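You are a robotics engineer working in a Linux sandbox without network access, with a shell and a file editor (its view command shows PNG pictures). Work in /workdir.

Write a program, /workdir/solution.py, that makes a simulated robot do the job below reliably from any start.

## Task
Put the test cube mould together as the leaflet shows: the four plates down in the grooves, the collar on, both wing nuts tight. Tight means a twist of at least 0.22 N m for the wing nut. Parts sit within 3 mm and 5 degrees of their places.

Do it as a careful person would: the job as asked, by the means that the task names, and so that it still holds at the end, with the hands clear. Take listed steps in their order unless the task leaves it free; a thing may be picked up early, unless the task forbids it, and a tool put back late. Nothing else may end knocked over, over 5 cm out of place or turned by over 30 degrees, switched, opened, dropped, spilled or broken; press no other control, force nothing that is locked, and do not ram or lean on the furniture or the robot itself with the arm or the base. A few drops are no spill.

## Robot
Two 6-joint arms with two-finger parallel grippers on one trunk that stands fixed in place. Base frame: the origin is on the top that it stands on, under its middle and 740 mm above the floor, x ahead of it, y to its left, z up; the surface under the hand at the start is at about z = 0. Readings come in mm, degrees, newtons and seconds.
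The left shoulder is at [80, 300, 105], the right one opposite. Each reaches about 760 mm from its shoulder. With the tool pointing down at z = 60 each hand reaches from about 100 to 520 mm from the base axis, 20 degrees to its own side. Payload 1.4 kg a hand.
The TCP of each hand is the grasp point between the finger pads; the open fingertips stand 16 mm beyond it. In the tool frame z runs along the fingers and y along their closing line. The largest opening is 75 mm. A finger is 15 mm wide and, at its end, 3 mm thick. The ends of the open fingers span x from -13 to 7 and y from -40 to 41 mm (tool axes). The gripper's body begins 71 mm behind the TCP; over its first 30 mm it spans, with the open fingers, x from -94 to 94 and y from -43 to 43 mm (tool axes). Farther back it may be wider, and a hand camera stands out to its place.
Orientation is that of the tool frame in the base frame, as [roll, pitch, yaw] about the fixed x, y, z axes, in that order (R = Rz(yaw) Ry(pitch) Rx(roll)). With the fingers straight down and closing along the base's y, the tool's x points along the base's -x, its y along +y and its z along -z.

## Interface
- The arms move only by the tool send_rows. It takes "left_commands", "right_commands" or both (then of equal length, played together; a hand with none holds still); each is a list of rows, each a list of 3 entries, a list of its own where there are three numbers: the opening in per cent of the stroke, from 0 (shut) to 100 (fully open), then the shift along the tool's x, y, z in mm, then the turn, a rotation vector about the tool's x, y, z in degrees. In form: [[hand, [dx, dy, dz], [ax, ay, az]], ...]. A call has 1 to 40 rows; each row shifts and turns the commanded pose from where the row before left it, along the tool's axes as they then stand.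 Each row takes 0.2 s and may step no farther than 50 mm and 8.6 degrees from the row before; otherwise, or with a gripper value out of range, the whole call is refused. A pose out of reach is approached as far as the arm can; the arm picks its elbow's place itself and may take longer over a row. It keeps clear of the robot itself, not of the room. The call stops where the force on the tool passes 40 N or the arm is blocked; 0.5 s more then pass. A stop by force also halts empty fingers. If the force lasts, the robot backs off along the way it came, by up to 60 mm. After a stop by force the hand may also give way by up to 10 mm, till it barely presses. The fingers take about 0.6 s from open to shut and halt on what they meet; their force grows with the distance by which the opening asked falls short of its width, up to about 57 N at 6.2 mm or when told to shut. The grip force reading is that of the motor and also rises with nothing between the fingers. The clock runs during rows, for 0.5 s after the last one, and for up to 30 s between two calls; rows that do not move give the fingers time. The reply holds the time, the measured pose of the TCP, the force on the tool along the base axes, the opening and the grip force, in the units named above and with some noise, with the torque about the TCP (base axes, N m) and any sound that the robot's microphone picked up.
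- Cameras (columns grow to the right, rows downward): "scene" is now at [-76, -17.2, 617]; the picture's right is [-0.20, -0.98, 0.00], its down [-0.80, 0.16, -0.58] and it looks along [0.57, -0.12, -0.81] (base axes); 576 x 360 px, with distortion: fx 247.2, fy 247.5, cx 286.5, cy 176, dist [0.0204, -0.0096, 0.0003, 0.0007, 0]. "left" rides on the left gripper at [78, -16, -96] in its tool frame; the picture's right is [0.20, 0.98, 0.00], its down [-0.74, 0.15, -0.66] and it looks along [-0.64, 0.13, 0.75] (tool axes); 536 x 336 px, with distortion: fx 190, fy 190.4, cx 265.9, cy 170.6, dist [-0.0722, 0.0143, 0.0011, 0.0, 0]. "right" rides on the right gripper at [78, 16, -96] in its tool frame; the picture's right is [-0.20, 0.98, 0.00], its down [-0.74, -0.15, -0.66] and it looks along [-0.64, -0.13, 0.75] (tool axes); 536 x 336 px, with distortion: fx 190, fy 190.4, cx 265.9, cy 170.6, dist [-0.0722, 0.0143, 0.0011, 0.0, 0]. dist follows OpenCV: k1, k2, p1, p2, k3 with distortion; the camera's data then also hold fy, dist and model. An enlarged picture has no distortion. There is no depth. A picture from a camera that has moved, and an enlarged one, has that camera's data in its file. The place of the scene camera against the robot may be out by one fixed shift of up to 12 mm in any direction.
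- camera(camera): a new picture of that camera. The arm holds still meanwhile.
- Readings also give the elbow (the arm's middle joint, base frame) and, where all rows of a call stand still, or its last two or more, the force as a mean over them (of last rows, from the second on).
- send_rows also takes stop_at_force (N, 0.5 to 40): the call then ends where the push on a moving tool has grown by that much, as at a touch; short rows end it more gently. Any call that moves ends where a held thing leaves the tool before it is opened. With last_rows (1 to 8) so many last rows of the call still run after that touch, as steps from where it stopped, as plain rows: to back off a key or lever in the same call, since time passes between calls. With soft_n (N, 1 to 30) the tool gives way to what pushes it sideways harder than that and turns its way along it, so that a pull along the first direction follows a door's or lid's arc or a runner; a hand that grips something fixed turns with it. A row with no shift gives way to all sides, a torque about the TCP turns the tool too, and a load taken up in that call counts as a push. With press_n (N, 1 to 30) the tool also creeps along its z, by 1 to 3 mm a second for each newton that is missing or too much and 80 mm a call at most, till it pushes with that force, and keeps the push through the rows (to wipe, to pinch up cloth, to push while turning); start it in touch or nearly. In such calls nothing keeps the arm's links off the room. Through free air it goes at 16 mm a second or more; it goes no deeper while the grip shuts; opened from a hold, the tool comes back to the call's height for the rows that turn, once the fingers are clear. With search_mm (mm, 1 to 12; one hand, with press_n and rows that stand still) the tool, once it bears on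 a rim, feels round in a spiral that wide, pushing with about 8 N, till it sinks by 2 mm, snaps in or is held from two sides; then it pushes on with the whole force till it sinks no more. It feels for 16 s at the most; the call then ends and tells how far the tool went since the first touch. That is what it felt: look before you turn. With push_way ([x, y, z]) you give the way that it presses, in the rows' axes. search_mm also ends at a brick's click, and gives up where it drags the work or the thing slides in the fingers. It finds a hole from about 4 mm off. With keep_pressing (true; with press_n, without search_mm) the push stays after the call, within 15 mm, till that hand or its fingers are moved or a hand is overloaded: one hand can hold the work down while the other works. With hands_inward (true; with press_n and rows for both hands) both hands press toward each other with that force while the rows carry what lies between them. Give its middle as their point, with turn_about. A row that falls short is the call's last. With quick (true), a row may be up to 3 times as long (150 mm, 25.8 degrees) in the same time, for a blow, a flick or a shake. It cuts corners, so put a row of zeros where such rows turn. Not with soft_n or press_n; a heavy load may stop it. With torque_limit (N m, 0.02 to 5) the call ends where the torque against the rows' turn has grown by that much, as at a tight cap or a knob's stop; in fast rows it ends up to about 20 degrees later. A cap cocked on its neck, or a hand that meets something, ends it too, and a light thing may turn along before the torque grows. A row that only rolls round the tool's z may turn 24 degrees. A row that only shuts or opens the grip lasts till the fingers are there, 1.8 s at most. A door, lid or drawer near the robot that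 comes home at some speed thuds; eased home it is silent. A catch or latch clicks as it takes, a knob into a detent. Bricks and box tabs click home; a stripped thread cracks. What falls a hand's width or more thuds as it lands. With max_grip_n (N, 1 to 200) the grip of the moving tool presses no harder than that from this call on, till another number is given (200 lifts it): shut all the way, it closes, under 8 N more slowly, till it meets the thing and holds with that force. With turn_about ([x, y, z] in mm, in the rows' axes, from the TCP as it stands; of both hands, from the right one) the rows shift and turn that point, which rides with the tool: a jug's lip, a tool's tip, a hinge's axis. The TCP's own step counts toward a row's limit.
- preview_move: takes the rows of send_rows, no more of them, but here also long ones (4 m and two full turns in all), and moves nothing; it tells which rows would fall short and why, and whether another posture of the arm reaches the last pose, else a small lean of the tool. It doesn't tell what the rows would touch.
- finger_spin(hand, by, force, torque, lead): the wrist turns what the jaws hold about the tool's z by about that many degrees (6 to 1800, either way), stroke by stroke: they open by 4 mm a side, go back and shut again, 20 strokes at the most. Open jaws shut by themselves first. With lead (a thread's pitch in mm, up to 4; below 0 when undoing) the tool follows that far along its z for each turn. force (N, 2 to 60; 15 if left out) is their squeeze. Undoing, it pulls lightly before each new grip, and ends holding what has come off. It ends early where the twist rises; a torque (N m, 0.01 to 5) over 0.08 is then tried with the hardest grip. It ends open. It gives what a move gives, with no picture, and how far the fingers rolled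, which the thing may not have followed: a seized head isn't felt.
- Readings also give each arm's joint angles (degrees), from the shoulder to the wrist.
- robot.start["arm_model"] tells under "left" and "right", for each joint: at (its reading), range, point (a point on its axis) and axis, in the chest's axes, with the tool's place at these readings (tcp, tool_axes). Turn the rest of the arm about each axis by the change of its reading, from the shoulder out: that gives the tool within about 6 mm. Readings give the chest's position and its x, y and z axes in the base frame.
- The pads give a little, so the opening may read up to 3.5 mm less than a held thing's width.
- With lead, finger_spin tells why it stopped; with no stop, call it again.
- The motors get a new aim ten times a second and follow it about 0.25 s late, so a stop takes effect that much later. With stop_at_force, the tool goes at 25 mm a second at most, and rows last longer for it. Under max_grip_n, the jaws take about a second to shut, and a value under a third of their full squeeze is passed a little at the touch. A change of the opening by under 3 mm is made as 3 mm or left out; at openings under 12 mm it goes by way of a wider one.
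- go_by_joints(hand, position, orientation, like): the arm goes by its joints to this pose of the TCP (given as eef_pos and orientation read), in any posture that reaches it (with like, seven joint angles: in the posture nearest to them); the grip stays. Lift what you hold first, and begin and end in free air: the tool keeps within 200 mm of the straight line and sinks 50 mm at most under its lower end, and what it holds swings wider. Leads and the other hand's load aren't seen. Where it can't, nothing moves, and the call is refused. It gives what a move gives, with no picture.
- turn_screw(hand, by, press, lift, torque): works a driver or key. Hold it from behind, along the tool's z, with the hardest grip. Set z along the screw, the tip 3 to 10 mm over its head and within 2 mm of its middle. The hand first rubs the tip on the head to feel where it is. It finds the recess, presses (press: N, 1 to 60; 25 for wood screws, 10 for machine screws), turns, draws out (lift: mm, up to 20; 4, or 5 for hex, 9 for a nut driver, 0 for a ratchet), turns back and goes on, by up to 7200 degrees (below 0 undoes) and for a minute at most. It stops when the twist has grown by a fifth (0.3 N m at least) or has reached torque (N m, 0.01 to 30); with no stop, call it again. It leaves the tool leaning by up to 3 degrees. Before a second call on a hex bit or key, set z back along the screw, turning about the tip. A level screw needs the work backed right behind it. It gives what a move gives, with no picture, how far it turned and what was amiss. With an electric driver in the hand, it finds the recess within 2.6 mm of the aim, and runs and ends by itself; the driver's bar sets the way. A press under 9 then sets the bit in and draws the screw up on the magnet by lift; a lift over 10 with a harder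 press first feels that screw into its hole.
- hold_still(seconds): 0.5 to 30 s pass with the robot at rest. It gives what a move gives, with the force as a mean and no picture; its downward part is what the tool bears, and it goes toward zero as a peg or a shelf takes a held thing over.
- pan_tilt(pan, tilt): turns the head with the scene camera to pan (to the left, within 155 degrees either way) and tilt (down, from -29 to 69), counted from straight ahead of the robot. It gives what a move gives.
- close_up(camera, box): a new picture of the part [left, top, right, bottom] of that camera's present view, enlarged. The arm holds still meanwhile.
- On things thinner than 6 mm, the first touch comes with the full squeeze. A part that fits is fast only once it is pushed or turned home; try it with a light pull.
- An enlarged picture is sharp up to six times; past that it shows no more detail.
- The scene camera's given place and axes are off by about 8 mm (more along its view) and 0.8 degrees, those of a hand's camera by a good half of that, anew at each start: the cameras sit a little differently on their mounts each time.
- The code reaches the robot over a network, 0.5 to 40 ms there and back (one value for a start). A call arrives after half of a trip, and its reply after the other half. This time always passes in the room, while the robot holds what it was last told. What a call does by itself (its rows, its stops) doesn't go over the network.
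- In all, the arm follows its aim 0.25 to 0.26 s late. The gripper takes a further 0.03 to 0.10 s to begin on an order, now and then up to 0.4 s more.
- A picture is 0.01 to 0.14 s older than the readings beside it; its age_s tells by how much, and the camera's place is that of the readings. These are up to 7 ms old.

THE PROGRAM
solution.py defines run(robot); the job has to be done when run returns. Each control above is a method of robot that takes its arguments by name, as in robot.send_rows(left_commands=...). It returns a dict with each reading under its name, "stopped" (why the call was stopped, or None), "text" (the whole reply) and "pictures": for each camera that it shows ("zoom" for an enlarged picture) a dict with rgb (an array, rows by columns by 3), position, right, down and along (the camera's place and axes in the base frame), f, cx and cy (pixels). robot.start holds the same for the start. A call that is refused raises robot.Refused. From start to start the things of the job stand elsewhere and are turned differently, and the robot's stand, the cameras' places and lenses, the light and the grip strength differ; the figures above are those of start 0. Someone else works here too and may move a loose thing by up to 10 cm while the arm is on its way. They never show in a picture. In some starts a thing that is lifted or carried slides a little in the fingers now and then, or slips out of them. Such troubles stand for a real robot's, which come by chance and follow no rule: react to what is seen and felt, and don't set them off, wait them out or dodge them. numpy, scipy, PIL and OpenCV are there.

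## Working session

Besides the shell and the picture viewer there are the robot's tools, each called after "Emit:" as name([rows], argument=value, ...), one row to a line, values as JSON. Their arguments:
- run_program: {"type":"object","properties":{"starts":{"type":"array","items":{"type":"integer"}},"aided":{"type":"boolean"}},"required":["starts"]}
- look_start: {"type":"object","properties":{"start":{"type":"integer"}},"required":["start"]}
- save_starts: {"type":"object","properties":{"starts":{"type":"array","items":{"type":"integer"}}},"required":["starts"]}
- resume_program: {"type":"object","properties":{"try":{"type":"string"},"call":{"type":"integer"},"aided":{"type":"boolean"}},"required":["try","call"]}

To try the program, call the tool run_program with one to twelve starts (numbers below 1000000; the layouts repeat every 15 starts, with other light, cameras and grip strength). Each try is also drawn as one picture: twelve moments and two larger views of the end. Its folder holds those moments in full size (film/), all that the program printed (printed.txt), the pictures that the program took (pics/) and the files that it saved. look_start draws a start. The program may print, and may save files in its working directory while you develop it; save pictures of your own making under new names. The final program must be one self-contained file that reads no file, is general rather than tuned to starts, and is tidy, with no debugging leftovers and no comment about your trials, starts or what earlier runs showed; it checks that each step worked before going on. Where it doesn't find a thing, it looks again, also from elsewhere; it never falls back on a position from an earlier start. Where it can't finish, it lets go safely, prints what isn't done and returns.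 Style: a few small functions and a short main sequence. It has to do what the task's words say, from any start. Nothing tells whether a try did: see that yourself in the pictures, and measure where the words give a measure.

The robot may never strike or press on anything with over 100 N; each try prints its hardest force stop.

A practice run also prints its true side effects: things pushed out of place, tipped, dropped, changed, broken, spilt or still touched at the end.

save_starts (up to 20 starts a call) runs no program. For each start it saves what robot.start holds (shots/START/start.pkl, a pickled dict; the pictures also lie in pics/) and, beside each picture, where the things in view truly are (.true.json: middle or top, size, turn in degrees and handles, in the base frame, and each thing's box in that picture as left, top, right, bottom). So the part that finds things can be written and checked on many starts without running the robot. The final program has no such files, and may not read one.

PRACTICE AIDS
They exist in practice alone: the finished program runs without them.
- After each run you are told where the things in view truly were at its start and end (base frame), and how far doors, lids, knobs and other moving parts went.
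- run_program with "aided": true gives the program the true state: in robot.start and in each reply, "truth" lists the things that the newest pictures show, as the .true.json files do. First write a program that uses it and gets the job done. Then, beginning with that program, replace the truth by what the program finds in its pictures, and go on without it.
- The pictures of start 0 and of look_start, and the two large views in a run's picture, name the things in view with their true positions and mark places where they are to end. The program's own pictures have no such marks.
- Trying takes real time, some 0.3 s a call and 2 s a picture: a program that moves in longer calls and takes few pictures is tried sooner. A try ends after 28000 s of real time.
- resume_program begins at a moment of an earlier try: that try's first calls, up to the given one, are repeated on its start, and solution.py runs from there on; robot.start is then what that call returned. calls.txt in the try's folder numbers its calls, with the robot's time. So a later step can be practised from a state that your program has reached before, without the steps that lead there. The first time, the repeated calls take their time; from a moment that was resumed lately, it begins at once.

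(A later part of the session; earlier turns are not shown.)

```bash
cd /workdir && cat src/p1_geometry.py src/p4_things.py src/p5_arm.py
```

```text
"""Puts the test cube mould together: sides, cross plates, collar, wing nuts.

The hand cameras find every part by fitting its known shape to the edges in close-ups. Each
sighting also refines the arms' calibration. Lengths are in mm, angles in degrees, and poses
are 4 x 4 matrices in the base frame unless their name says otherwise.
"""
from functools import cached_property, lru_cache
from itertools import product

import cv2
import numpy as np
from scipy.optimize import linear_sum_assignment
from scipy.sparse.csgraph import dijkstra
from scipy.spatial import Delaunay
from scipy.spatial.distance import cdist
from scipy.spatial.transform import Rotation


class Trouble(Exception):
    """A step did not work out."""


# ---------------------------------------------------------------- geometry

def pose(position=(0, 0, 0), rotation=np.eye(3)):
    T = np.eye(4)
    T[:3, :3], T[:3, 3] = rotation, position
    return T


def shift(x=0, y=0, z=0):
    return pose((x, y, z))


def turn(x=0, y=0, z=0):
    """The pose turned by a rotation vector."""
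    return pose(rotation=cv2.Rodrigues(np.radians([x, y, z], dtype=float))[0])


def rotvec(T):
    return np.degrees(Rotation.from_matrix(T[:3, :3]).as_rotvec())


def apply(T, points):
    return np.asarray(points, float) @ np.swapaxes(T[..., :3, :3], -1, -2) + (T[..., None, :3, 3] if T.ndim > 2 else T[:3, 3])


def nudge(T, step, about):
    """T shifted by step[:3] and turned by step[3:] about a point."""
    return pose(about + step[:3]) @ turn(*step[3:]) @ pose(-about) @ T


def difference(A, B, about):
    """The step with which nudge takes B to A."""
    D = A @ inv(B)
    return np.r_[apply(D, about) - about, rotvec(D)]


def aligned(T, way, goal, about):
    """T turned about a point by the least turn that takes one direction to another."""
    across = np.cross(way, goal)
    return nudge(T, np.r_[0, 0, 0, unit(across) * np.degrees(np.arctan2(norm(across), np.dot(way, goal)))], about)


def levelled(T, about):
    """T turned about a point so that its steepest axis stands exactly upright."""
    axis = T[:3, np.abs(T[2, :3]).argmax()]
    return aligned(T, axis, (0, 0, np.sign(axis[2])), about)


def drawn_back(T, by):
    """One tool pose or many, moved upward by so much, but not along the line on which the fingers close."""
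    closing, T = T[..., :3, 1], T.copy()
    T[..., :3, 3] += np.asarray(by)[..., None] * unit((0, 0, 1) - closing * closing[..., 2:])
    return T


def poses(positions, rotations):
    T = np.tile(np.eye(4), (len(rotations), 1, 1))
    T[:, :3, :3], T[:, :3, 3] = rotations.as_matrix(), positions
    return T


def facing_anywhere(chance, count):
    return Rotation.from_euler('z', chance.uniform(0, 2 * np.pi, (count, 1)))


def spread_of(sigmas, T=np.eye(4)):
    """The covariance of a step whose six parts have these uncertainties along the axes of T."""
    axes = np.kron(np.eye(2), T[:3, :3])
    return axes @ np.diag(np.square(sigmas)) @ axes.T


def spread_along(way):
    """The covariance of a shift that is uncertain by this vector alone."""
    return np.pad(np.outer(way, way), (0, 3))


def unit(v):
    return v / (norm(v, axis=-1, keepdims=True) + 1e-12)


inv, norm = np.linalg.inv, np.linalg.norm


# ---------------------------------------------------------------- kinematics

MIRROR = {'left': 1, 'right': -1}
LOW = np.array([-148., -88, 2, -88, 2, -118])
HIGH = np.array([173., 118, 175, 88, 178, 118])
JOINT_AXIS = (2, 1, 1, 1, 0, 2)
JOINT_ZERO = np.array([0, 0, 90, 90, 90, 0])
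JOINT_PLACE = ((0, 0, 0), (20, 0, 0), (0, 0, 264), (245, 0, 60), (0, 0, -73.9), (0, 0, 0))
TOOL = shift(-44, 0, -166.35) @ turn(y=180)


def joint_signs(hand):
    s = MIRROR[hand]
    return np.array([-s, 1, 1, 1, s, s])


def links(hand, q, height=0):
    """The frames of the six links and of the tool, for one posture or many."""
    angles = np.radians((q - JOINT_ZERO) * joint_signs(hand))
    frames = [shift(60, 300 * MIRROR[hand], 105 + height)]
    for j, axis in enumerate(JOINT_AXIS):
        T = np.tile(pose(JOINT_PLACE[j]), q.shape[:-1] + (1, 1))
        a, b = (axis + 1) % 3, (axis + 2) % 3
        T[..., a, a] = T[..., b, b] = np.cos(angles[..., j])
        T[..., b, a], T[..., a, b] = np.sin(angles[..., j]), -np.sin(angles[..., j])
        frames.append(frames[-1] @ T)
    return frames[1:] + [frames[-1] @ TOOL]


def forward(hand, q):
    return links(hand, q)[-1]


def inverse(hand, T):
    """The posture for one tool pose or many; NaN where it is too far off."""
    W = shift(-60, -300 * MIRROR[hand], -105) @ T @ inv(TOOL)
    swing = np.arctan2(W[..., 1, 3], W[..., 0, 3])
    c, s = np.cos(swing)[..., None], np.sin(swing)[..., None]
    ahead, across = c * W[..., 0, :] + s * W[..., 1, :], c * W[..., 1, :] - s * W[..., 0, :]
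    pitch = np.arctan2(ahead[..., 2], W[..., 2, 2])
    r, z = ahead[..., 3] - 20 + 73.9 * np.sin(pitch), W[..., 2, 3] + 73.9 * np.cos(pitch)
    upper, fore = 264, np.hypot(245, 60)
    with np.errstate(invalid='ignore'):
        bend = np.arccos((r**2 + z**2 - upper**2 - fore**2) / (2 * upper * fore))
    shoulder = np.arctan2(r, z) - np.arctan2(fore * np.sin(bend), upper + fore * np.cos(bend))
    elbow = bend - np.arctan2(245, 60)
    roll, spin = -np.arcsin(np.clip(across[..., 2], -1, 1)), np.arctan2(across[..., 0], across[..., 1])
    angles = np.stack([swing, shoulder, elbow, pitch - shoulder - elbow, roll, spin], -1)
    return np.degrees(angles) * joint_signs(hand) + JOINT_ZERO


# ---------------------------------------------------------------- the things on the bench

TOUCH = np.array([1.5, 0, 12])  # the point between the pads that takes hold
HALF_TURN = turn(z=180)
NUT_SPAN = 39


class Grasp:
    """A hold on a part: the fingers come down the z of a frame and close along its y, leaning about that line.

    T is the tool's pose in the part's frame; seats tells whether the part can be put in its place so.
    """

    def __init__(self, frame, lean, width, room, cost, seats):
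        self.T = frame @ turn(y=180 + lean) @ pose(-TOUCH)
        self.width, self.opening, self.cost, self.seats = width, min(width + room, 75), cost + abs(lean) / 30, seats


def grasps(frame, leans, width, room, cost=0., seats=False, offset=lambda lean: shift()):
    """Grasps both ways round; offset moves the frame for each lean."""
    return [Grasp(frame @ way @ offset(lean), lean, width, room, cost, seats) for way in (np.eye(4), HALF_TURN) for lean in leans]


def shallow(lean):
    """Keeps the lowest corner of a leaning finger at the same depth."""
    return shift(z=abs(lean) / 12)


def between_sides(lean):
    """Keeps the slanting back of a finger off the mould's side."""
    return shift(-(lean + 26) / 6, 0, max(lean, 0) / 5)


LEANS = (0, -13, 13, -26, 26, -39)
WING_TIPS, HUB = shift(z=17) @ turn(z=90), shift(z=9)


def side_grasps():
    """By its faces from the top, and for one that has fallen over, across its height."""
    across = [shift(x, 0, 25) @ turn(x=roll) @ shift(z=1.5) for x in (-22, 22) for roll in (-90, 90)]
    return grasps(shift(z=29), LEANS, 9, 22, 0, True) + [g for T in across for g in grasps(T, (0, -21, 21), 50, 14, 1, offset=shallow)]


def plate_grasps():
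    """By its faces from the top, and for one that has fallen, by its faces or edges from all round."""
    found, middle = grasps(shift(z=37), LEANS, 6, 18, 0, True, between_sides), shift(z=25)
    for angle in (-90, 90, 180):
        found += grasps(middle @ turn(y=angle) @ shift(z=13), (0, -26, 26), 6, 16, 1)
    for width, T in ((55, middle @ turn(z=90)), (50, middle @ turn(x=90) @ turn(y=90))):
        for angle in (0, 180):
            found += grasps(T @ turn(y=angle) @ shift(z=15), (0, -26, 26), width, 11, 2)
            found += grasps(T @ turn(y=angle + 90) @ shift(z=2), (0, -21, 21, -42, 42), width, 11, 1, offset=shallow)
    return found


class Kind:
    """What the parts of one sort have in common.

    count is how many have to be found, depth how far the fingers reach down them, wobble how far
    from level they may seem to rest, and rests the poses in which they may be set down.
    """

    def __init__(self, name, count, colour, shape, pattern, holds=(), depth=0, wobble=.2, rests=(np.eye(4),)):
        self.name, self.count, self.colour, self.shape, self.pattern = name, count, colour, shape, pattern
        self.grasps, self.depth, self.wobble, self.rests = holds, depth, wobble, np.array(rests)
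        self.length = np.ptp(shape.corners[:, 0])


def slope(xs, zs):
    return grid(xs, [0], zs) @ np.array([(1, 0, 0), (0, 1, 0), (0, 150 / 265, 1)]) - (0, 96, 0)


def make_kinds():
    base, side, collar, nut = base_shape(), side_shape(), collar_shape(), nut_shape()
    along, across, page = np.linspace(-90, 90, 25), np.linspace(-24, 24, 7), (15, 90, 170, 250)
    return (
        Kind('base', 1, 'dark', base, Pattern.of('any', base, FLOOR, 6, 8)),
        Kind('side', 2, 'metal', side, Pattern('metal', grid(along, [-1.5, 1.5], [50]), grid(along, [-12, 12], [50]), 3), side_grasps(), 25),
        Kind('rack', 1, 'metal', joined([(PLATE_SHAPE, T) for T in RACK_SLOTS]), Pattern(
            'brass', grid([-66, -22, 22, 66], across, [36, 52]), np.r_[grid(along, [-50, 50], [44]), grid([-100, 100], across, [44])], 3)),
        Kind('plate', 0, 'brass', PLATE_SHAPE, None, plate_grasps(), 19, .6),
        Kind('collar', 1, 'green', collar, Pattern.of('green', collar, 18, 4, 8),
             grasps(shift(z=8), LEANS, 68, 7, 0, True) + [g for y in (-29.5, 29.5) for g in grasps(shift(0, y, 8), LEANS, 9, 22, 2)], 17),
        Kind('nut', 2, 'metal', nut, Pattern.of('metal', nut, 8, 2.5, 5, shift(0, 12, 8) @ turn(x=90)),
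             grasps(WING_TIPS, range(-130, 131, 13), NUT_SPAN, 13, 0, True) + grasps(HUB, LEANS, 16, 16, 1, True), 14, 2,
             [turn(x=tilt) for tilt in (0, 16, 28, 28, 90)]),
        Kind('leaflet', 1, 'paper', LEAFLET_SHAPE, Pattern('paper', slope(np.linspace(-195, 195, 14), page), np.r_[
            slope(np.linspace(-195, 195, 10), (-30, 290)), slope((-235, 235), page)], 10)))


BASE, SIDE, RACK, PLATE, COLLAR, NUT, LEAFLET = KINDS = make_kinds()


class Thing:
    def __init__(self, kind, T=np.eye(4)):
        self.kind, self.shape, self.T = kind, kind.shape, T
        self.sure, self.evidence = True, 0  # whether it is known which way round it stands, and how surely
        self.tries = np.zeros((2, len(kind.grasps)))  # for each arm and grasp
        self.place, self.stalls = None, 0  # for a nut on its stud: its pose against the mould, and how often running it stalled

    @property
    def middle(self):
        return apply(self.T, self.shape.middle)

    @property
    def level(self):
        """Its pose without a tilt that is small enough to be an error; for a nut that has rolled a little, with level wings."""
        T, x = levelled(self.T, self.middle), self.T[:3, 0]
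        if self.kind is NUT and abs(x[2]) < .5:
            return aligned(self.T, x, x * (1, 1, 0), self.middle)
        return T if norm(rotvec(inv(T) @ self.T)) < 3.5 else self.T

    def adjust(self, step):
        self.T = nudge(self.T, step, self.middle)

    def resting(self, across, yaw):
        """The covariance of its pose where it rests on something."""
        wobble = self.kind.wobble
        return spread_of((across, across, .3 + wobble / 4, wobble, wobble, yaw)) + spread_of((0, 0, 0, 0, 0, 6 * (self.kind is NUT)), self.T)


class Estimate:
    """A Kalman filter over the calibrations of the arms and the poses of the things."""
    UNMODELLED = spread_of((.25, .25, .4, .12, .12, .06))

    def __init__(self):
        self.spread, self.slots, self.postures = np.zeros((0, 0)), {}, {}

    def reset(self, member, spread, against=None):
        """Starts afresh on a member with this covariance, which may be one against another member."""
        if member not in self.slots:
            self.slots[member] = len(self.spread) + np.arange(len(spread))
            self.spread = np.pad(self.spread, (0, len(spread)))
        k = self.slots[member]
        self.spread[k] = self.spread[self.slots[against]] if against else 0
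        self.spread[:, k] = self.spread[:, self.slots[against]] if against else 0
        self.spread[np.ix_(k, k)] += spread

    def loosen(self, arm):
        k = self.slots[arm][12:]
        self.spread[k, k] += (3 * arm.LOCAL)**2

    def fade(self, arm):
        """Forgets the arm's local offsets as far as it has moved since it last looked."""
        q, k = arm.posture(), self.slots[arm][12:]
        kept = np.exp(-np.square((q - self.postures.get(arm, q)) / 45).sum())
        self.postures[arm] = q
        arm.calibration[12:] *= kept
        self.spread[k] *= kept
        self.spread[:, k] *= kept
        self.spread[k, k] += (1 - kept**2) * arm.LOCAL**2

    def expect(self, arm, thing):
        """How the pose in which the arm's camera sees the thing depends on the state, and its covariance."""
        H, eye = np.zeros((6, len(self.spread))), arm.eye()
        H[:, self.slots[thing]] = np.eye(6)
        for k, change in zip(self.slots[arm], .01 * np.eye(len(arm.calibration))):
            H[:, k] = difference(eye, arm.eye(change), thing.middle) / .01
        return H, H @ self.spread @ H.T + self.UNMODELLED

    def absorb(self, arm, thing, fit):
        H, S = self.expect(arm, thing)
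        gain = self.spread @ H.T @ inv(S)
        self.spread -= gain @ (S - inv(inv(S) + fit.information)) @ gain.T
        for member, k in self.slots.items():
            member.adjust(gain[k] @ fit.drift)


# ---------------------------------------------------------------- one arm

def camera_pose(picture):
    return pose(picture['position'], Rotation.from_matrix(np.c_[picture['right'], picture['down'], picture['along']]).as_matrix())


class Arm:
    """An arm with its gripper and camera. Postures and poses are the true ones, unless they are called read."""
    # The calibration: offsets of the six joints, sag of shoulder and elbow, tilt of the camera,
    # height of the stand, and further offsets of the joints that hold only near the present posture.
    LOCAL = np.array([.1, .1, .14, .17, .17, .17])
    UNCERTAINTY = np.r_[[2.5] * 6, .5, .5, .5, .5, .5, 2, LOCAL]
    FRICTION = np.array([.05, .2, .05, .3, .4, .5])  # how far each motor trails its aim
    PLAY = np.array([.16, .07, .03, .07, .12, .07])  # how far each link trails its motor

    def __init__(self, robot, hand):
        self.robot, self.hand, self.calibration, self.angles = robot, hand, np.zeros(18), np.zeros(6)
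        self.take(robot.start)
        self.lens = robot.start['pictures'][hand]
        self.mount, self.mount_error = inv(self.read_pose) @ camera_pose(self.lens), np.zeros(3)
        self.aim, self.in_step, self.opening = self.read_pose, False, 75
        self.bias, self.friction, self.way = np.zeros(6), self.FRICTION.copy(), np.zeros(6)
        self.held = self.grasp = self.hold = None  # the thing in the fingers, how it was taken, and its pose in the tool frame
        self.slipped = None  # the thing that has just left them

    def take(self, reply):
        position, orientation, self.joints, self.width = (
            reply[f'{self.hand}_{name}'] for name in ('eef_pos', 'orientation', 'joint angles', 'grip_width'))
        self.read(pose(position, Rotation.from_euler('xyz', orientation, degrees=True).as_matrix()))
        self.stopped = reply.get('stopped')

    def read(self, T):
        """Takes in a read pose of the tool. The links follow the motors only once their play is taken up."""
        self.read_pose, self.motors = T, inverse(self.hand, T)
        self.angles = self.angles.clip(self.motors - self.PLAY, self.motors + self.PLAY)

    def adjust(self, step):
        self.calibration += step

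    def offsets(self, q, change=0):
        c = self.calibration + change
        upper, fore = np.sin(np.radians([q[..., 1], q[..., 1] + q[..., 2] - 14]))
        return c[:6] + c[12:] + np.multiply.outer(c[6] * (upper + .7 * fore), np.eye(6)[1]) + np.multiply.outer(c[7] * fore, np.eye(6)[2])

    def posture(self, change=0):
        return self.angles + self.offsets(self.angles, change)

    def frames(self, q=None, change=0):
        return links(self.hand, self.posture(change) if q is None else q, (self.calibration + change)[11])

    def tool(self, q=None, change=0):
        return self.frames(q, change)[-1]

    def eye(self, change=0, q=None):
        tilt = pose(TOUCH) @ turn(*(self.calibration + change)[8:11]) @ pose(-TOUCH)
        return self.tool(q, change) @ tilt @ pose(self.mount_error) @ self.mount

    def solve(self, T):
        return inverse(self.hand, shift(z=-self.calibration[11]) @ T)

    def slack(self, q):
        """How far the postures are from the nearest joint limit or the stretched elbow; negative beyond."""
        read = q - self.offsets(q)
        return np.nan_to_num(np.minimum(np.minimum(read - LOW, HIGH - read).min(-1), (read[..., 2] - 28) / 3), nan=-99)

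    def shapes(self):
        frames = self.frames()
        return [(hand_shape(round(self.width)), frames[6]), (UPPER_ARM, frames[1]), (FOREARM, frames[2])]

    def send(self, aims, rest=2, **options):
        """Sends read poses as rows, then some rows of rest. Tells whether they all ran."""
        rows, last = [], self.aim
        for aim in list(aims) + list(aims[-1:] or [last]) * rest:
            move = difference(aim, last, last[:3, 3])
            shares = np.linspace(0, 1, int(max(norm(move[:3]) / 48, norm(move[3:]) / 8.4)) + 2)[1:]
            for via in [nudge(last, share * move, last[:3, 3]) for share in shares]:
                step, last = inv(last) @ via, via
                rows.append((via, [self.opening / .75, step[:3, 3].tolist(), rotvec(step).tolist()]))
        for k in range(0, len(rows), 40):
            vias, commands = zip(*rows[k:k + 40])
            reply = self.robot.send_rows(**{self.hand + '_commands': list(commands)}, **options)
            self.take(reply)
            fell_short = 'out of reach' in reply['text']
            self.aim = self.read_pose if self.stopped or fell_short else vias[-1]
            self.in_step &= not fell_short
            if self.held and (self.width < self.grasp.width / 2 or 'left the tool' in str(self.stopped)):
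                self.slipped, self.held = self.held, None
                raise Trouble(f'the {self.slipped.kind.name} slipped out of the fingers')
            if fell_short:
                raise Trouble(f'the {self.hand} arm fell short of its aim')
            if self.stopped:
                return False
        return True

    def get_in_step(self):
        """Makes the commanded pose, which the rows count from, a known one."""
        orientation = Rotation.from_matrix(self.aim[:3, :3]).as_euler('xyz', degrees=True)
        self.take(self.robot.go_by_joints(hand=self.hand, position=self.aim[:3, 3].tolist(), orientation=orientation.tolist(), like=self.joints))
        self.in_step = True

    def follow(self, postures, **options):
        """Goes through the postures, leading each joint by its friction and play."""
        last, aims = self.posture(), []
        for q in postures:
            moves = np.abs(q - last) > .03 + .25 * self.FRICTION
            way = np.where(moves, np.sign(q - last), self.way)
            self.angles = np.where(way == self.way, self.angles, last - self.offsets(last))
            self.way, last = way, np.where(moves, q, last)
            aim = q - self.offsets(q) + self.bias + way * (self.friction + self.PLAY)
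            aims.append(forward(self.hand, np.clip(aim, LOW + .2, HIGH - .2)))
        return self.send(aims, **options)

    def learn_lead(self, start, goal):
        """Takes what a move through free air fell short into the lead of the joints."""
        miss = np.clip(goal - self.posture(), -2, 2)
        self.bias += miss * np.where(np.abs(miss) > .5, .8, .5)
        if np.abs(goal - start).max() < 5:
            self.friction = np.clip(self.friction + .2 * miss.clip(-.4, .4) * self.way, 0, 1)

    def swing(self, corners):
        """Goes by straight joint moves from posture to posture."""
        if not self.in_step:
            self.get_in_step()
        start, postures = self.posture(), []
        for a, b in zip([start] + corners, corners):
            T = forward(self.hand, np.linspace(a, b, 11))
            count = max(norm(np.diff(T[:, :3, 3], axis=0), axis=1).sum() / 30, np.abs(b - a).sum() / 6)
            postures += list(np.linspace(a, b, int(count) + 2)[1:]) + [b]
        if not self.follow(postures):
            raise Trouble(f'the {self.hand} arm was stopped on its way')
        self.learn_lead(start, corners[-1])
        self.angles = (self.angles + self.motors) / 2  # the links run on a little

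    def line(self, T, step=6, **options):
        """Moves the tool straight to a pose, by so many mm or degrees a row. Tells whether it got there unstopped."""
        start = self.tool()
        touch = apply(start, TOUCH)
        move = difference(T, start, touch)
        shares = np.linspace(0, 1, int(max(norm(move[:3]), norm(move[3:])) / step) + 2)[1:]
        postures = self.solve(np.array([nudge(start, share * move, touch) for share in shares]))
        if self.slack(postures[-1]) < -1 or np.isnan(postures).any():
            raise Trouble(f'the {self.hand} arm cannot reach that far')
        return self.follow(postures, **options)

    def withdraw(self, T):
        """Moves the tool toward a pose, as nearly as the joints allow."""
        start = self.tool()
        postures = self.solve(np.array([pose(share * (T - start)[:3, 3]) @ start for share in np.linspace(0, 1, 7)]))
        self.follow(postures[~np.isnan(postures).any(1)])

    def miss(self, T):
        return difference(T, self.tool(), apply(T, TOUCH))

    def settle(self, T, within=.6, tries=5):
        """Brings the tool exactly to a pose in free air."""
        for _ in range(tries):
            start, miss = self.posture(), self.miss(T)
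            if norm(miss[:3]) < within and norm(miss[3:]) < within / 2:
                break
            if not self.line(T, stop_at_force=25) if norm(miss[:3]) > 8 else not self.line(T):
                raise Trouble(f'the {self.hand} hand met something')
            self.learn_lead(start, self.solve(T))

    def grip(self, opening):
        self.opening = opening
        self.send([], 3)

    def picture(self, points=None, margin=0):
        """A picture of the points with a margin in mm around them, or of all that the camera sees."""
        size = np.array(self.lens['rgb'].shape[1::-1])
        box = np.r_[0, 0, size]
        if points is not None:
            X = apply(inv(self.eye()), points)
            rays = X[:, :2] / np.maximum(X[:, 2:], 1)
            squared = np.minimum((rays**2).sum(1, keepdims=True), 3)
            k1, k2 = self.lens['dist'][:2]
            pixels = rays * (1 + k1 * squared + k2 * squared**2) * self.lens['f'] + (self.lens['cx'], self.lens['cy'])
            pixels, per_mm = pixels.clip(0, size), self.lens['f'] / max(X[:, 2].mean(), 50)
            half = (np.ptp(pixels, axis=0) / 2 + margin * per_mm) / size
            half = np.clip(max(*half, per_mm / 6), 1 / 12, .5) * size
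            centre = np.clip((pixels.min(0) + pixels.max(0)) / 2, half, size - half)
            box = np.r_[centre - half, centre + half]
        return self.robot.close_up(camera=self.hand, box=[int(round(b)) for b in box])['pictures']['zoom']

    def view(self, own, points=None, margin=0):
        picture = self.picture(points, margin)
        self.read(camera_pose(picture) @ inv(self.mount))
        return View(picture, self.eye(), own)

    def find_fingers(self):
        """Measures where the camera sits against the open fingers."""
        jaws = Shape([s for k, s in enumerate(finger_solids(self.width)) if k % 3 < 2], spacing=1)
        view = View(self.picture(apply(self.tool(), jaws.corners[jaws.corners[:, 2] > -20]), 8), self.mount)
        fit = best_fit(view, jaws, [], [np.eye(4)], spread_of((6, 6, 6, .2, .2, .2)))
        if fit.score > .2:
            self.mount_error = -fit.drift[:3]
        return fit.score > .2
```

```bash
cd /workdir && cat src/p6_space.py src/p7_bench.py
```

```text
# ---------------------------------------------------------------- keeping clear

def box(low, high, T=np.eye(4), radius=0):
    """An obstacle: the pose that leads into its frame, its half sizes, and the radius by which it is rounded."""
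    low, high = np.array(low, float), np.array(high, float)
    return np.float32(inv(T @ pose((low + high) / 2))), np.float32((high - low) / 2), radius


def boxes_of(shape, T):
    return [box(s.min((0, 1)), s.max((0, 1)), T) for s in shape.solids]


def arm_boxes(arm):
    frames = arm.frames()
    hand = boxes_of(hand_shape(round(arm.width)), frames[6]) + [box(b[:3], b[:3], frames[6], b[3]) for b in hand_balls(arm.hand, 0)[:5]]
    return hand + [box((0, 0, 0), (0, 0, 264), frames[1], 50), box((0, 0, 10), (245, 0, 60), frames[2], 45), box((0, 0, -74), (45, 0, 0), frames[3], 40)]


def leaflet_boxes(T):
    """Its sloping front, its inside, and the wall behind it."""
    return [box((-210, 0, 0), (210, 30, 305), T @ shift(y=-96) @ turn(x=-29.5), 8), box((-210, 0, 0), (210, 96, 170), T, 8),
            box((-2000, 100, -100), (2000, 900, 1500), T)]


TRUNK_BOXES = [box((0, 0, 0), (0, 0, 25), radius=55), box((0, 0, 0), (0, 0, 640), turn(y=-10), 32),
               box((-130, -20, 590), (-60, 20, 640), radius=50)] + [box((20, y - 105, 0), (100, y + 105, 6)) for y in (-300, 300)]


def balls(points, radius):
    return np.c_[points, np.full(len(points), radius)]


ARM_BALLS = {1: balls(grid([0], [0], [90, 150, 210, 264]), 50), 2: balls(grid([40, 95, 150, 200, 245], [0], [50]), 45),
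             3: balls([(0, 0, -40), (45, 0, -74)], 38)}


@lru_cache(None)
def hand_balls(hand, opening):
    """Balls (x, y, z, radius) in the tool frame that stand for the gripper and its camera."""
    parts = [balls([(85, -16 * MIRROR[hand], -105)], 31), balls([(45, 0, -130), (0, 0, -135)], 24),
             balls(grid([-44], [0], [-130, -170]), 38), balls(grid([-66, -22], [-22, 22], [-98]), 28)]
    for z, back, out, radius in ((14.5, -5, 1.5, 1.6), (7, -12, 2.4, 2.2), (-2, -20, 3.3, 2.9), (-12, -29, 4.3, 3.6),
                                 (-23, -39, 7, 5.5), (-36, -54, 10, 7.5), (-58, -94, 14, 11)):
        parts.append(balls(grid(np.linspace(back + radius, 7 - radius, 3 + (z < 0)), np.array([-1, 1]) * (opening / 2 + out), [z]), radius))
    return np.concatenate(parts)


def held_balls(shape, hold):
    cells = np.unique(np.round(shape.points / 10), axis=0, return_index=True)[1]
    return balls(apply(hold, shape.points[cells]), 2)


def distance(points, obstacle):
    into, half, radius = obstacle
    beyond = np.abs(points @ into[:3, :3].T + into[:3, 3]) - half
    return np.sqrt(np.square(np.maximum(beyond, 0)).sum(-1)) + np.minimum(beyond.max(-1), 0) - radius


def clearance(arm, q, tool_balls, obstacles, skim=False, enough=30):
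    """How far the arm, in each of the postures, keeps from the obstacles, from itself and from the bench.

    With skim, the fingers may come as near to the bench as they like.
    """
    frames = arm.frames(q)
    groups = [(frames[6], tool_balls)] + [(frames[j], b) for j, b in ARM_BALLS.items()]
    points, radii = np.float32(np.concatenate([apply(T, b[:, :3]) for T, b in groups], 1)), np.concatenate([b[:, 3] for _, b in groups])
    count = len(tool_balls)
    gaps = points[..., 2] - radii
    gaps = np.minimum(np.where(skim & (radii < 12) & (gaps > -1), enough, gaps), enough)
    pedestal = box((0, 0, 0), (0, 0, 105), shift(60, 300 * MIRROR[arm.hand]), 52)
    own = np.minimum(distance(points[:, :count], pedestal),
                     distance(apply(inv(frames[1]), points[:, :count]), box((0, 0, 0), (0, 0, 264), radius=50)))
    gaps[:, :count] = np.minimum(gaps[:, :count], own - radii[:count])
    centres = points[:, :count].mean(1, keepdims=True)
    sizes = (norm(points[:, :count] - centres, axis=2) + radii[:count]).max(1)
    for obstacle in obstacles:
        near = distance(centres[:, 0], obstacle) < sizes + enough
        gaps[near, :count] = np.minimum(gaps[near, :count], distance(points[near, :count], obstacle) - radii[:count])
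        gaps[:, count:] = np.minimum(gaps[:, count:], distance(points[:, count:], obstacle) - radii[count:])
    return gaps.min(1)


def raised(arm, T, height):
    """The posture with the tool higher up than T, leaning outward no more than it has to; None if there is none."""
    T = shift(z=height) @ T
    outward = np.arctan2(T[1, 3] - 300 * MIRROR[arm.hand], T[0, 3] - 60)
    leans = [np.r_[0, 0, 0, np.sin(outward) * a, -np.cos(outward) * a, 0] for a in range(0, 70, 3)]
    postures = arm.solve(np.array([nudge(T, lean, T[:3, 3]) for lean in leans]))
    good = np.flatnonzero(arm.slack(postures) > 1.5)
    return postures[good[0]] if len(good) else None


def route(arm, goal, gaps, margin=28):
    """Postures that lead the arm to the goal by straight joint moves; gaps gives the clearance of postures.

    The way keeps the margin, but for its ends, from which it draws away, and for going straight up or down there.
    """
    ends, chance = np.array([arm.posture(), goal]), np.random.default_rng(0)
    lifts = [(q, end) for end in (0, 1) for height in (0, 15, 35, 60, 100, 150, 220)
             for q in [raised(arm, arm.tool(ends[end]), height) if height else ends[end]] if q is not None]
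    around, columns = (np.array(column) for column in zip(*lifts))
    tips, at_ends = arm.tool(ends)[:, :3, 3], gaps(ends)
    last = list(columns).index(1)

    def free(q, rate):
        away = norm(arm.tool(q)[:, None, :3, 3] - tips, axis=2)
        return gaps(q) >= np.minimum((at_ends - 2.5 + rate * away).min(1), margin)

    for count, rate in ((0, .3), (150, .3), (150, .1), (500, .03)):
        a, b = around[chance.integers(len(around), size=(2, count))]
        extra = a + (b - a) * chance.random((count, 1)) + chance.normal(size=(count, 6)) * chance.uniform(3, 40, (count, 1))
        extra = extra[arm.slack(extra) > 1]
        nodes = np.concatenate([around, extra[free(extra, rate)] if len(extra) else extra])
        lengths = norm((nodes[:, None] - nodes) * (7, 7, 6, 4, 3, 2), axis=2) + 40
        checked = set()
        for _ in range(400):
            total, before = dijkstra(lengths, indices=last, return_predecessors=True)
            if total[0] > 1e8:
                break
            path = [0]
            while path[-1] != last:
                path.append(before[path[-1]])
            for i, j in zip(path, path[1:]):
                upright = max(i, j) < len(around) and columns[i] == columns[j]
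                if (i, j) not in checked and not free(np.linspace(nodes[i], nodes[j], int(lengths[i, j] / 8)), 0 if upright else rate).all():
                    lengths[i, j] = lengths[j, i] = 1e9
                    break
                checked.add((i, j))
            else:
                return list(nodes[path[1:]])
    raise Trouble(f'the {arm.hand} arm finds no free way')


# ---------------------------------------------------------------- the bench: looking and getting about

def lookout(swing, way=1):
    """A high posture in which the hand camera looks straight down."""
    return np.array([swing, -15, 85, 80, 90 - 33 * way, 103 * way], float)


PARKED = lookout(-35)
LOOKOUTS = [lookout(-27), lookout(35), lookout(27, -1), lookout(-85), lookout(-30, -1), lookout(80, -1), lookout(-140), lookout(-90, -1)]


def notches(view, T, others):
    """How much more the top of a side looks notched toward its +y than toward its -y."""
    points = apply(T, [(x + dx, y, 49.8) for x in GROOVES for y in (3, -3) for dx in (-7, 0, 7)])
    pixels = view.project(points)
    shows = (view.frames(pixels) & unhidden(points, view.T[:3, 3], view.own + others)).reshape(4, 6).all(1)
    tones = view.sample(view.tone, pixels[None]).reshape(4, 2, 3, 3)
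    contrast = norm(tones[:, :, 1] - tones[:, :, ::2].mean(2), axis=2)
    return (contrast[:, 0] - contrast[:, 1]).clip(-.4, .4)[shows].sum()


def same_way(T, before):
    """The pose of a thing whose ends look alike, turned round if that is more as it was before."""
    return T if T[:2, 0] @ before[:2, 0] > 0 else T @ HALF_TURN


class Bench:
    """The arms, the things whose places are known, and those that are still to be found."""

    def __init__(self, robot):
        self.arms = [Arm(robot, hand) for hand in MIRROR]
        self.things, self.lost = [], [Thing(kind) for kind in KINDS for _ in range(kind.count)]
        self.mould, self.estimate, self.wood = self.lost[0], Estimate(), {}
        self.chance, self.ground = np.random.default_rng(0), None
        self.built = [('metal', POSTS, np.eye(4))]  # the colour, shape and seat of all that stands on the base
        for arm in self.arms:
            self.estimate.reset(arm, np.diag(arm.UNCERTAINTY**2))

    def all(self, kind):
        return [thing for thing in self.things if thing.kind is kind]

    def other(self, arm):
        return self.arms[arm is self.arms[0]]

    def add(self, thing, spread, against=None):
        self.drop(thing)
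        self.things.append(thing)
        self.estimate.reset(thing, spread, against)

    def drop(self, thing):
        self.things, self.lost = ([t for t in group if t is not thing] for group in (self.things, self.lost))

    def lose(self, thing):
        self.drop(thing)
        self.lost.append(thing)
        thing.place = None

    def build_in(self, thing, seat):
        """Counts a part as belonging to the mould from now on."""
        self.drop(thing)
        self.built.append((thing.kind.colour, thing.shape, seat))
        self.mould.shape = joined([(self.mould.shape, np.eye(4)), (thing.shape, seat)])

    def obstacles(self, *without):
        things = [thing for thing in self.things if thing not in without]
        return TRUNK_BOXES + [b for t in things for b in (leaflet_boxes(t.T) if t.kind is LEAFLET else boxes_of(t.shape, t.T))]

    def gaps(self, arm):
        """A function that gives the clearance of the arm and of what it holds, for postures."""
        obstacles = self.obstacles() + arm_boxes(self.other(arm))
        tool_balls = hand_balls(arm.hand, round(arm.width))
        if arm.held:
            tool_balls = np.r_[tool_balls, held_balls(arm.held.shape, arm.hold)]
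        if arm.held and arm.held.kind is NUT:  # it is not carried over the open mould
            shaft = box((-82, -25, 0), (82, 25, 2000), self.mould.T)
            return lambda q: np.minimum(clearance(arm, q, tool_balls, obstacles), distance(apply(arm.tool(q), [TOUCH])[:, 0], shaft))
        return lambda q: clearance(arm, q, tool_balls, obstacles)

    def travel(self, arm, goal):
        arm.swing(route(arm, goal, self.gaps(arm)))

    def park(self, arm):
        if np.abs(arm.posture() - PARKED).max() > 12:
            self.travel(arm, PARKED)

    def view(self, arm, points=None, margin=0):
        self.estimate.fade(arm)
        return arm.view(arm.shapes() + self.other(arm).shapes() + [(TRUNK, np.eye(4))], points, margin)

    def coloured(self, *colours):
        """The (shape, pose) pairs of the known things and of the mould's parts that have one of these colours."""
        parts = [(t.kind.colour, t.shape, t.T) for t in self.things] + [(c, shape, self.mould.T @ seat) for c, shape, seat in self.built]
        return [(shape, T) for colour, shape, T in parts if colour in colours]

    def cover(self, arm, but):
        """What may hide a thing, other than the robot."""
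        held = [(arm.held.shape, arm.tool() @ arm.hold)] if arm.held and arm.held is not but else []
        return held + [(thing.shape, thing.T) for thing in self.things if thing is not but]

    def match(self, arm, thing, view, hints=(), least=.3):
        """The fit of a thing in the view; None if it is not there."""
        guesses = [thing.T] + [nudge(thing.T, np.array([0, 0, 0, 0, 0, 180]), thing.middle)] * (not thing.sure)
        fit = best_fit(view, thing.shape, self.cover(arm, thing), guesses, self.estimate.expect(arm, thing)[1], hints)
        return fit if fit.score > least and fit.surprise < 45 else None

    def learn(self, arm, thing, view, fit):
        thing.T, thing.sure = fit.guess, True
        self.estimate.absorb(arm, thing, fit)
        if thing.kind is SIDE:
            thing.evidence += notches(view, fit.T, self.cover(arm, thing))
            if thing.evidence < 0:
                thing.T, thing.evidence = thing.T @ HALF_TURN, -thing.evidence

    def look(self, arm, thing, hint=None, least=.3):
        """Measures a thing in a close-up. Tells whether it is there."""
        margin = 8 + 3 * np.sqrt(np.diag(self.estimate.expect(arm, thing)[1])[:3].max())
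        view = self.view(arm, apply(thing.T if hint is None else hint, thing.shape.points), min(margin, 25))
        fit = self.match(arm, thing, view, [] if hint is None else [hint], least)
        if fit:
            self.learn(arm, thing, view, fit)
        return bool(fit)

    def check(self, arm, thing):
        """Measures a thing anew, and gives up the move if it is not as it was."""
        before = thing.T
        if not self.look(arm, thing):
            self.estimate.reset(thing, thing.resting(6, 4 + 6 * thing.kind.wobble), thing)
            self.estimate.loosen(arm)
            if not self.look(arm, thing, least=.5):
                self.lose(thing)
                raise Trouble(f'the {thing.kind.name} is not where it was')
        if norm(rotvec(inv(before) @ thing.T)) > 90:
            raise Trouble(f'the {thing.kind.name} stands the other way round')

    @staticmethod
    def in_sight(view, shape, T, others=()):
        """The share of a shape's edges that lie in the picture and that neither the robot nor the others hide."""
        facing = shape.visible(apply(inv(T), view.T[:3, 3]))
        return len(seen_edges(view, shape, T, list(others))) / max(len(facing), 1)

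    def colours(self, arm, view):
        tone = wood_tone(view)
        self.wood[arm] = self.wood.get(arm, (5, .5, .1)) if tone is None else tone
        return colours(view, self.wood[arm])

    def candidates(self, arm, view, kind, centre, reach):
        """The poses in which the colours of the view suggest a thing of this kind, the likeliest first."""
        found = kind.pattern.spot(view, self.colours(arm, view)[kind.pattern.colour], centre, reach)
        return [T for _, T in sorted(found, key=lambda f: -f[0]) if self.in_sight(view, kind.shape, T) > .35]

    def is_taken(self, arm, kind, T):
        """Whether a thing at this pose would be one that is known already, or out of all reach."""
        at = apply(T, kind.shape.middle)
        for thing in self.things:
            leeway = 2 * np.sqrt(np.diag(self.estimate.expect(arm, thing)[1])[:2].max())
            if thing.kind is kind and norm(at - thing.middle) < 25 + leeway:
                return True
            if min(distance(at, b) for b in boxes_of(RACK_BODY if thing.kind is RACK else thing.shape, thing.T)) < 3:
                return True
        return norm((at[0] - 60, abs(at[1]) - 300)) > (900 if kind is LEAFLET else 700)

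    def examine(self, arm, thing, T):
        """Takes a close look whether a lost thing is at about this pose, and if so counts it among the known ones."""
        before, thing.sure, thing.evidence = thing.T, thing is self.mould, 0
        thing.T = same_way(T, before) if thing.sure else T
        self.estimate.reset(thing, thing.resting(12, 4 + 3 * thing.kind.wobble))
        view = self.view(arm, apply(T, thing.shape.corners), 25)
        fit = self.match(arm, thing, view, least=.72 if thing.kind is LEAFLET else .5)
        if not fit or self.is_taken(arm, thing.kind, fit.T) or self.in_sight(view, thing.shape, fit.T, self.cover(arm, thing)) < .35:
            thing.T = before
            return
        self.add(thing, thing.resting(60, 30))
        self.learn(arm, thing, view, fit)

    def scan(self, arm):
        """Looks from where the arm stands at the big things that are known, then for those that are lost."""
        view = self.view(arm)
        for thing in self.all(BASE) + self.all(COLLAR):
            if self.in_sight(view, thing.shape, thing.T) > .5:
                for T in self.candidates(arm, view, thing.kind, thing.middle, 100)[:1]:
                    self.look(arm, thing, same_way(T, thing.T), .5)
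        for kind in (BASE, COLLAR, RACK, SIDE, NUT, LEAFLET):
            if any(thing.kind is kind for thing in self.lost):
                spots = [T for T in self.candidates(arm, view, kind, view.T[:3, 3], 620) if not self.is_taken(arm, kind, T)]
                for T in spots[:4]:
                    wanted = [thing for thing in self.lost if thing.kind is kind]
                    if wanted and not self.is_taken(arm, kind, T):
                        self.examine(arm, wanted[0], T)

    def survey(self):
        """Gets the arms ready and scans from one lookout after the other till all the things are found."""
        for arm in self.arms:
            arm.swing([np.r_[arm.posture()[0], PARKED[1:4], arm.posture()[4:]], LOOKOUTS[0]])
            if not any(arm.find_fingers() for _ in range(3)):
                raise Trouble(f'the {arm.hand} camera does not make out its fingers')
            arm.grip(0)
        for count, (arm, q) in enumerate((arm, q + turned * np.eye(6)[0]) for turned in (0, 20) for q in LOOKOUTS for arm in self.arms):
            if (self.lost or count < 4) and self.visit(arm, q):
                self.scan(arm)
        self.lost = [thing for thing in self.lost if thing.kind is not LEAFLET]
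        if self.lost:
            raise Trouble('not found: ' + ', '.join(thing.kind.name for thing in self.lost))
        rack, = self.all(RACK)
        rack.shape = RACK_BODY
        for plate in (Thing(PLATE, rack.T @ slot) for slot in RACK_SLOTS):
            self.add(plate, plate.resting(3, 2))
        self.ground = Delaunay([(60, -300), (60, 300)] + [thing.middle[:2] for thing in self.things])

    def is_open(self, arm, postures):
        return clearance(arm, postures, hand_balls(arm.hand, 0), self.obstacles(), enough=60) > 40

    def visit(self, arm, q):
        """Takes the arm to a lookout, unless that is too near to something."""
        if not self.is_open(arm, q[None])[0]:
            return False
        self.park(self.other(arm))
        self.travel(arm, q)
        return True


# ---------------------------------------------------------------- finding a part that has fallen or been moved

def face(bench, points, away, before):
    """Takes an arm to where its camera has a good view of the points, from another side than before. Gives the arm, or None."""
    centre, options = points.mean(0), []
    for arm in bench.arms:
        postures = bench.chance.uniform(LOW + 7, HIGH - 7, (40000, 6))
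        postures[:, 0] = np.degrees(np.arctan2(300 - centre[1] * MIRROR[arm.hand], centre[0] - 60)) + postures[:, 0] / 3
        eyes = arm.eye(q=postures)
        X, ways = apply(inv(eyes), [centre])[:, 0], unit(eyes[:, :3, 3] - centre)
        good = (np.abs(X - X[:, 2:] * (0, -.4, 0) - (0, 0, away)) < away * np.array((.6, .2, .3))).all(1) & (ways[:, 2] > .7)
        good = np.flatnonzero(good & (arm.slack(postures) > 3))[:200]
        for k in good[bench.is_open(arm, postures[good])] if len(good) else ():
            shows = unhidden(points, eyes[k, :3, 3], bench.cover(arm, None) + [(hand_shape(round(arm.width)), arm.tool(postures[k]))]).mean()
            fresh = min([.5] + [norm(ways[k] - way) for way in before])
            effort = norm(postures[k] - arm.posture()) / 600 + bool(arm.held)
            options.append((2 * shows + 3 * fresh + ways[k, 2] * (1 if before else 3) - effort, arm, postures[k], ways[k]))
    if options:
        _, arm, q, way = max(options, key=lambda option: option[0])
        before.append(way)
        bench.visit(arm, q)
        return arm


def anchored_view(bench, arm, points=None):
    """A view whose pose has just been put right by a look at the mould, if that is in sight."""
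    view = bench.view(arm)
    if bench.in_sight(view, bench.mould.shape, bench.mould.T) > .6:
        bench.estimate.loosen(arm)
        bench.look(arm, bench.mould, least=.45)
    return bench.view(arm, points)


def likeness(bench, arm, view, kind):
    """How much each pixel looks like a lost part of this kind, from -1 to 1, and where a known thing would look so too."""
    like = 2 * bench.colours(arm, view)[kind.colour] - 1
    taken, dark = view.blind | view.cover(bench.coloured(kind.colour, 'paper'), 3), view.cover([(BASE.shape, bench.mould.T)], 2)
    if kind.colour == 'metal' and (dark & ~taken).any():
        brighter = view.tone[..., 0] - np.percentile(view.tone[dark & ~taken, 0], 35)
        like = np.where(dark, np.minimum(like, (4 * brighter - 1.2).clip(-.3, 1)), like)
    return np.float32(like), taken


def traces(bench, arm, kind):
    """For each patch in the arm's view that could be a lost part: the points at different heights that it may show."""
    view = anchored_view(bench, arm)
    like, taken = likeness(bench, arm, view, kind)
    mask = cv2.morphologyEx(np.uint8((like > 0) & ~taken), cv2.MORPH_CLOSE, np.ones((3, 3)))
    count, _, stats, centres = cv2.connectedComponentsWithStats(mask)
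    rays = [view.beneath(centre, np.array((12, 5, 12, 25, 45, 65, 88))) for centre in centres[1:]]
    return [ray for ray, area in zip(rays, stats[1:, 4]) if 1.5 < area * (norm(ray[0] - view.T[:3, 3]) / view.f)**2 / kind.length < 150]


def inspect(bench, thing, centres):
    """Looks from three sides whether a lost part lies at one of the centres, and if so counts it among the known things."""
    radius, testimonies, before, mould = .55 * thing.kind.length + 10, [], [], bench.mould
    for _ in range(3):
        arm = face(bench, centres[0] + level(arc(0, 0, radius / 2), 0), 190 + radius, before)
        if not arm:
            return
        view = anchored_view(bench, arm, (centres[:, None] + level(arc(0, 0, radius + 10), 0)).reshape(-1, 3))
        testimonies.append((Testimony(view, *likeness(bench, arm, view, thing.kind), bench.cover(arm, thing)), inv(mould.T) @ view.T))
    for testimony, against in testimonies:
        testimony.view.T = mould.T @ against
    merit, fit = Inquest([testimony for testimony, _ in testimonies], thing.shape, bench.cover(arm, thing), centres).verdict()
    if merit > .3:
        thing.T, thing.sure, thing.evidence = fit.T, True, 0
        bench.add(thing, spread_of((1.5, 1.5, 1, 1, 1, 2)) * (1 + thing.kind.wobble) / fit.score, mould)


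def hunt(bench, thing):
    """Looks for a lost thing, first around where it was and then from the nearest lookouts."""
    place, before, tried = thing.middle * (1, 1, 0), [], []
    lookouts = sorted(((arm, q + bench.chance.uniform(-6, 6) * np.eye(6)[0]) for arm in bench.arms for q in LOOKOUTS),
                      key=lambda stop: norm(apply(stop[0].eye(q=stop[1]), (0, -60, 450))[:2] - place[:2]))
    for k in range(9):
        arm = face(bench, place + level(arc(0, 0, 60), 20), 300, before) if k < 3 else bench.visit(*lookouts[k - 3]) and lookouts[k - 3][0]
        if arm and thing is bench.mould:
            bench.scan(arm)
        elif arm:
            found = [centres for centres in traces(bench, arm, thing.kind) if norm(centres[0] - place) < 170 + 40 * k]
            found = [centres for centres in found if sum(norm(centres[0] - at) < 25 for at in tried) <= k // 3]
            for centres in sorted(found, key=lambda centres: norm(centres[0] - place))[:2]:
                if thing in bench.lost:
                    tried.append(centres[0])
                    inspect(bench, thing, centres)
        if thing not in bench.lost:
            return
    raise Trouble(f'the {thing.kind.name} is not found')
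```

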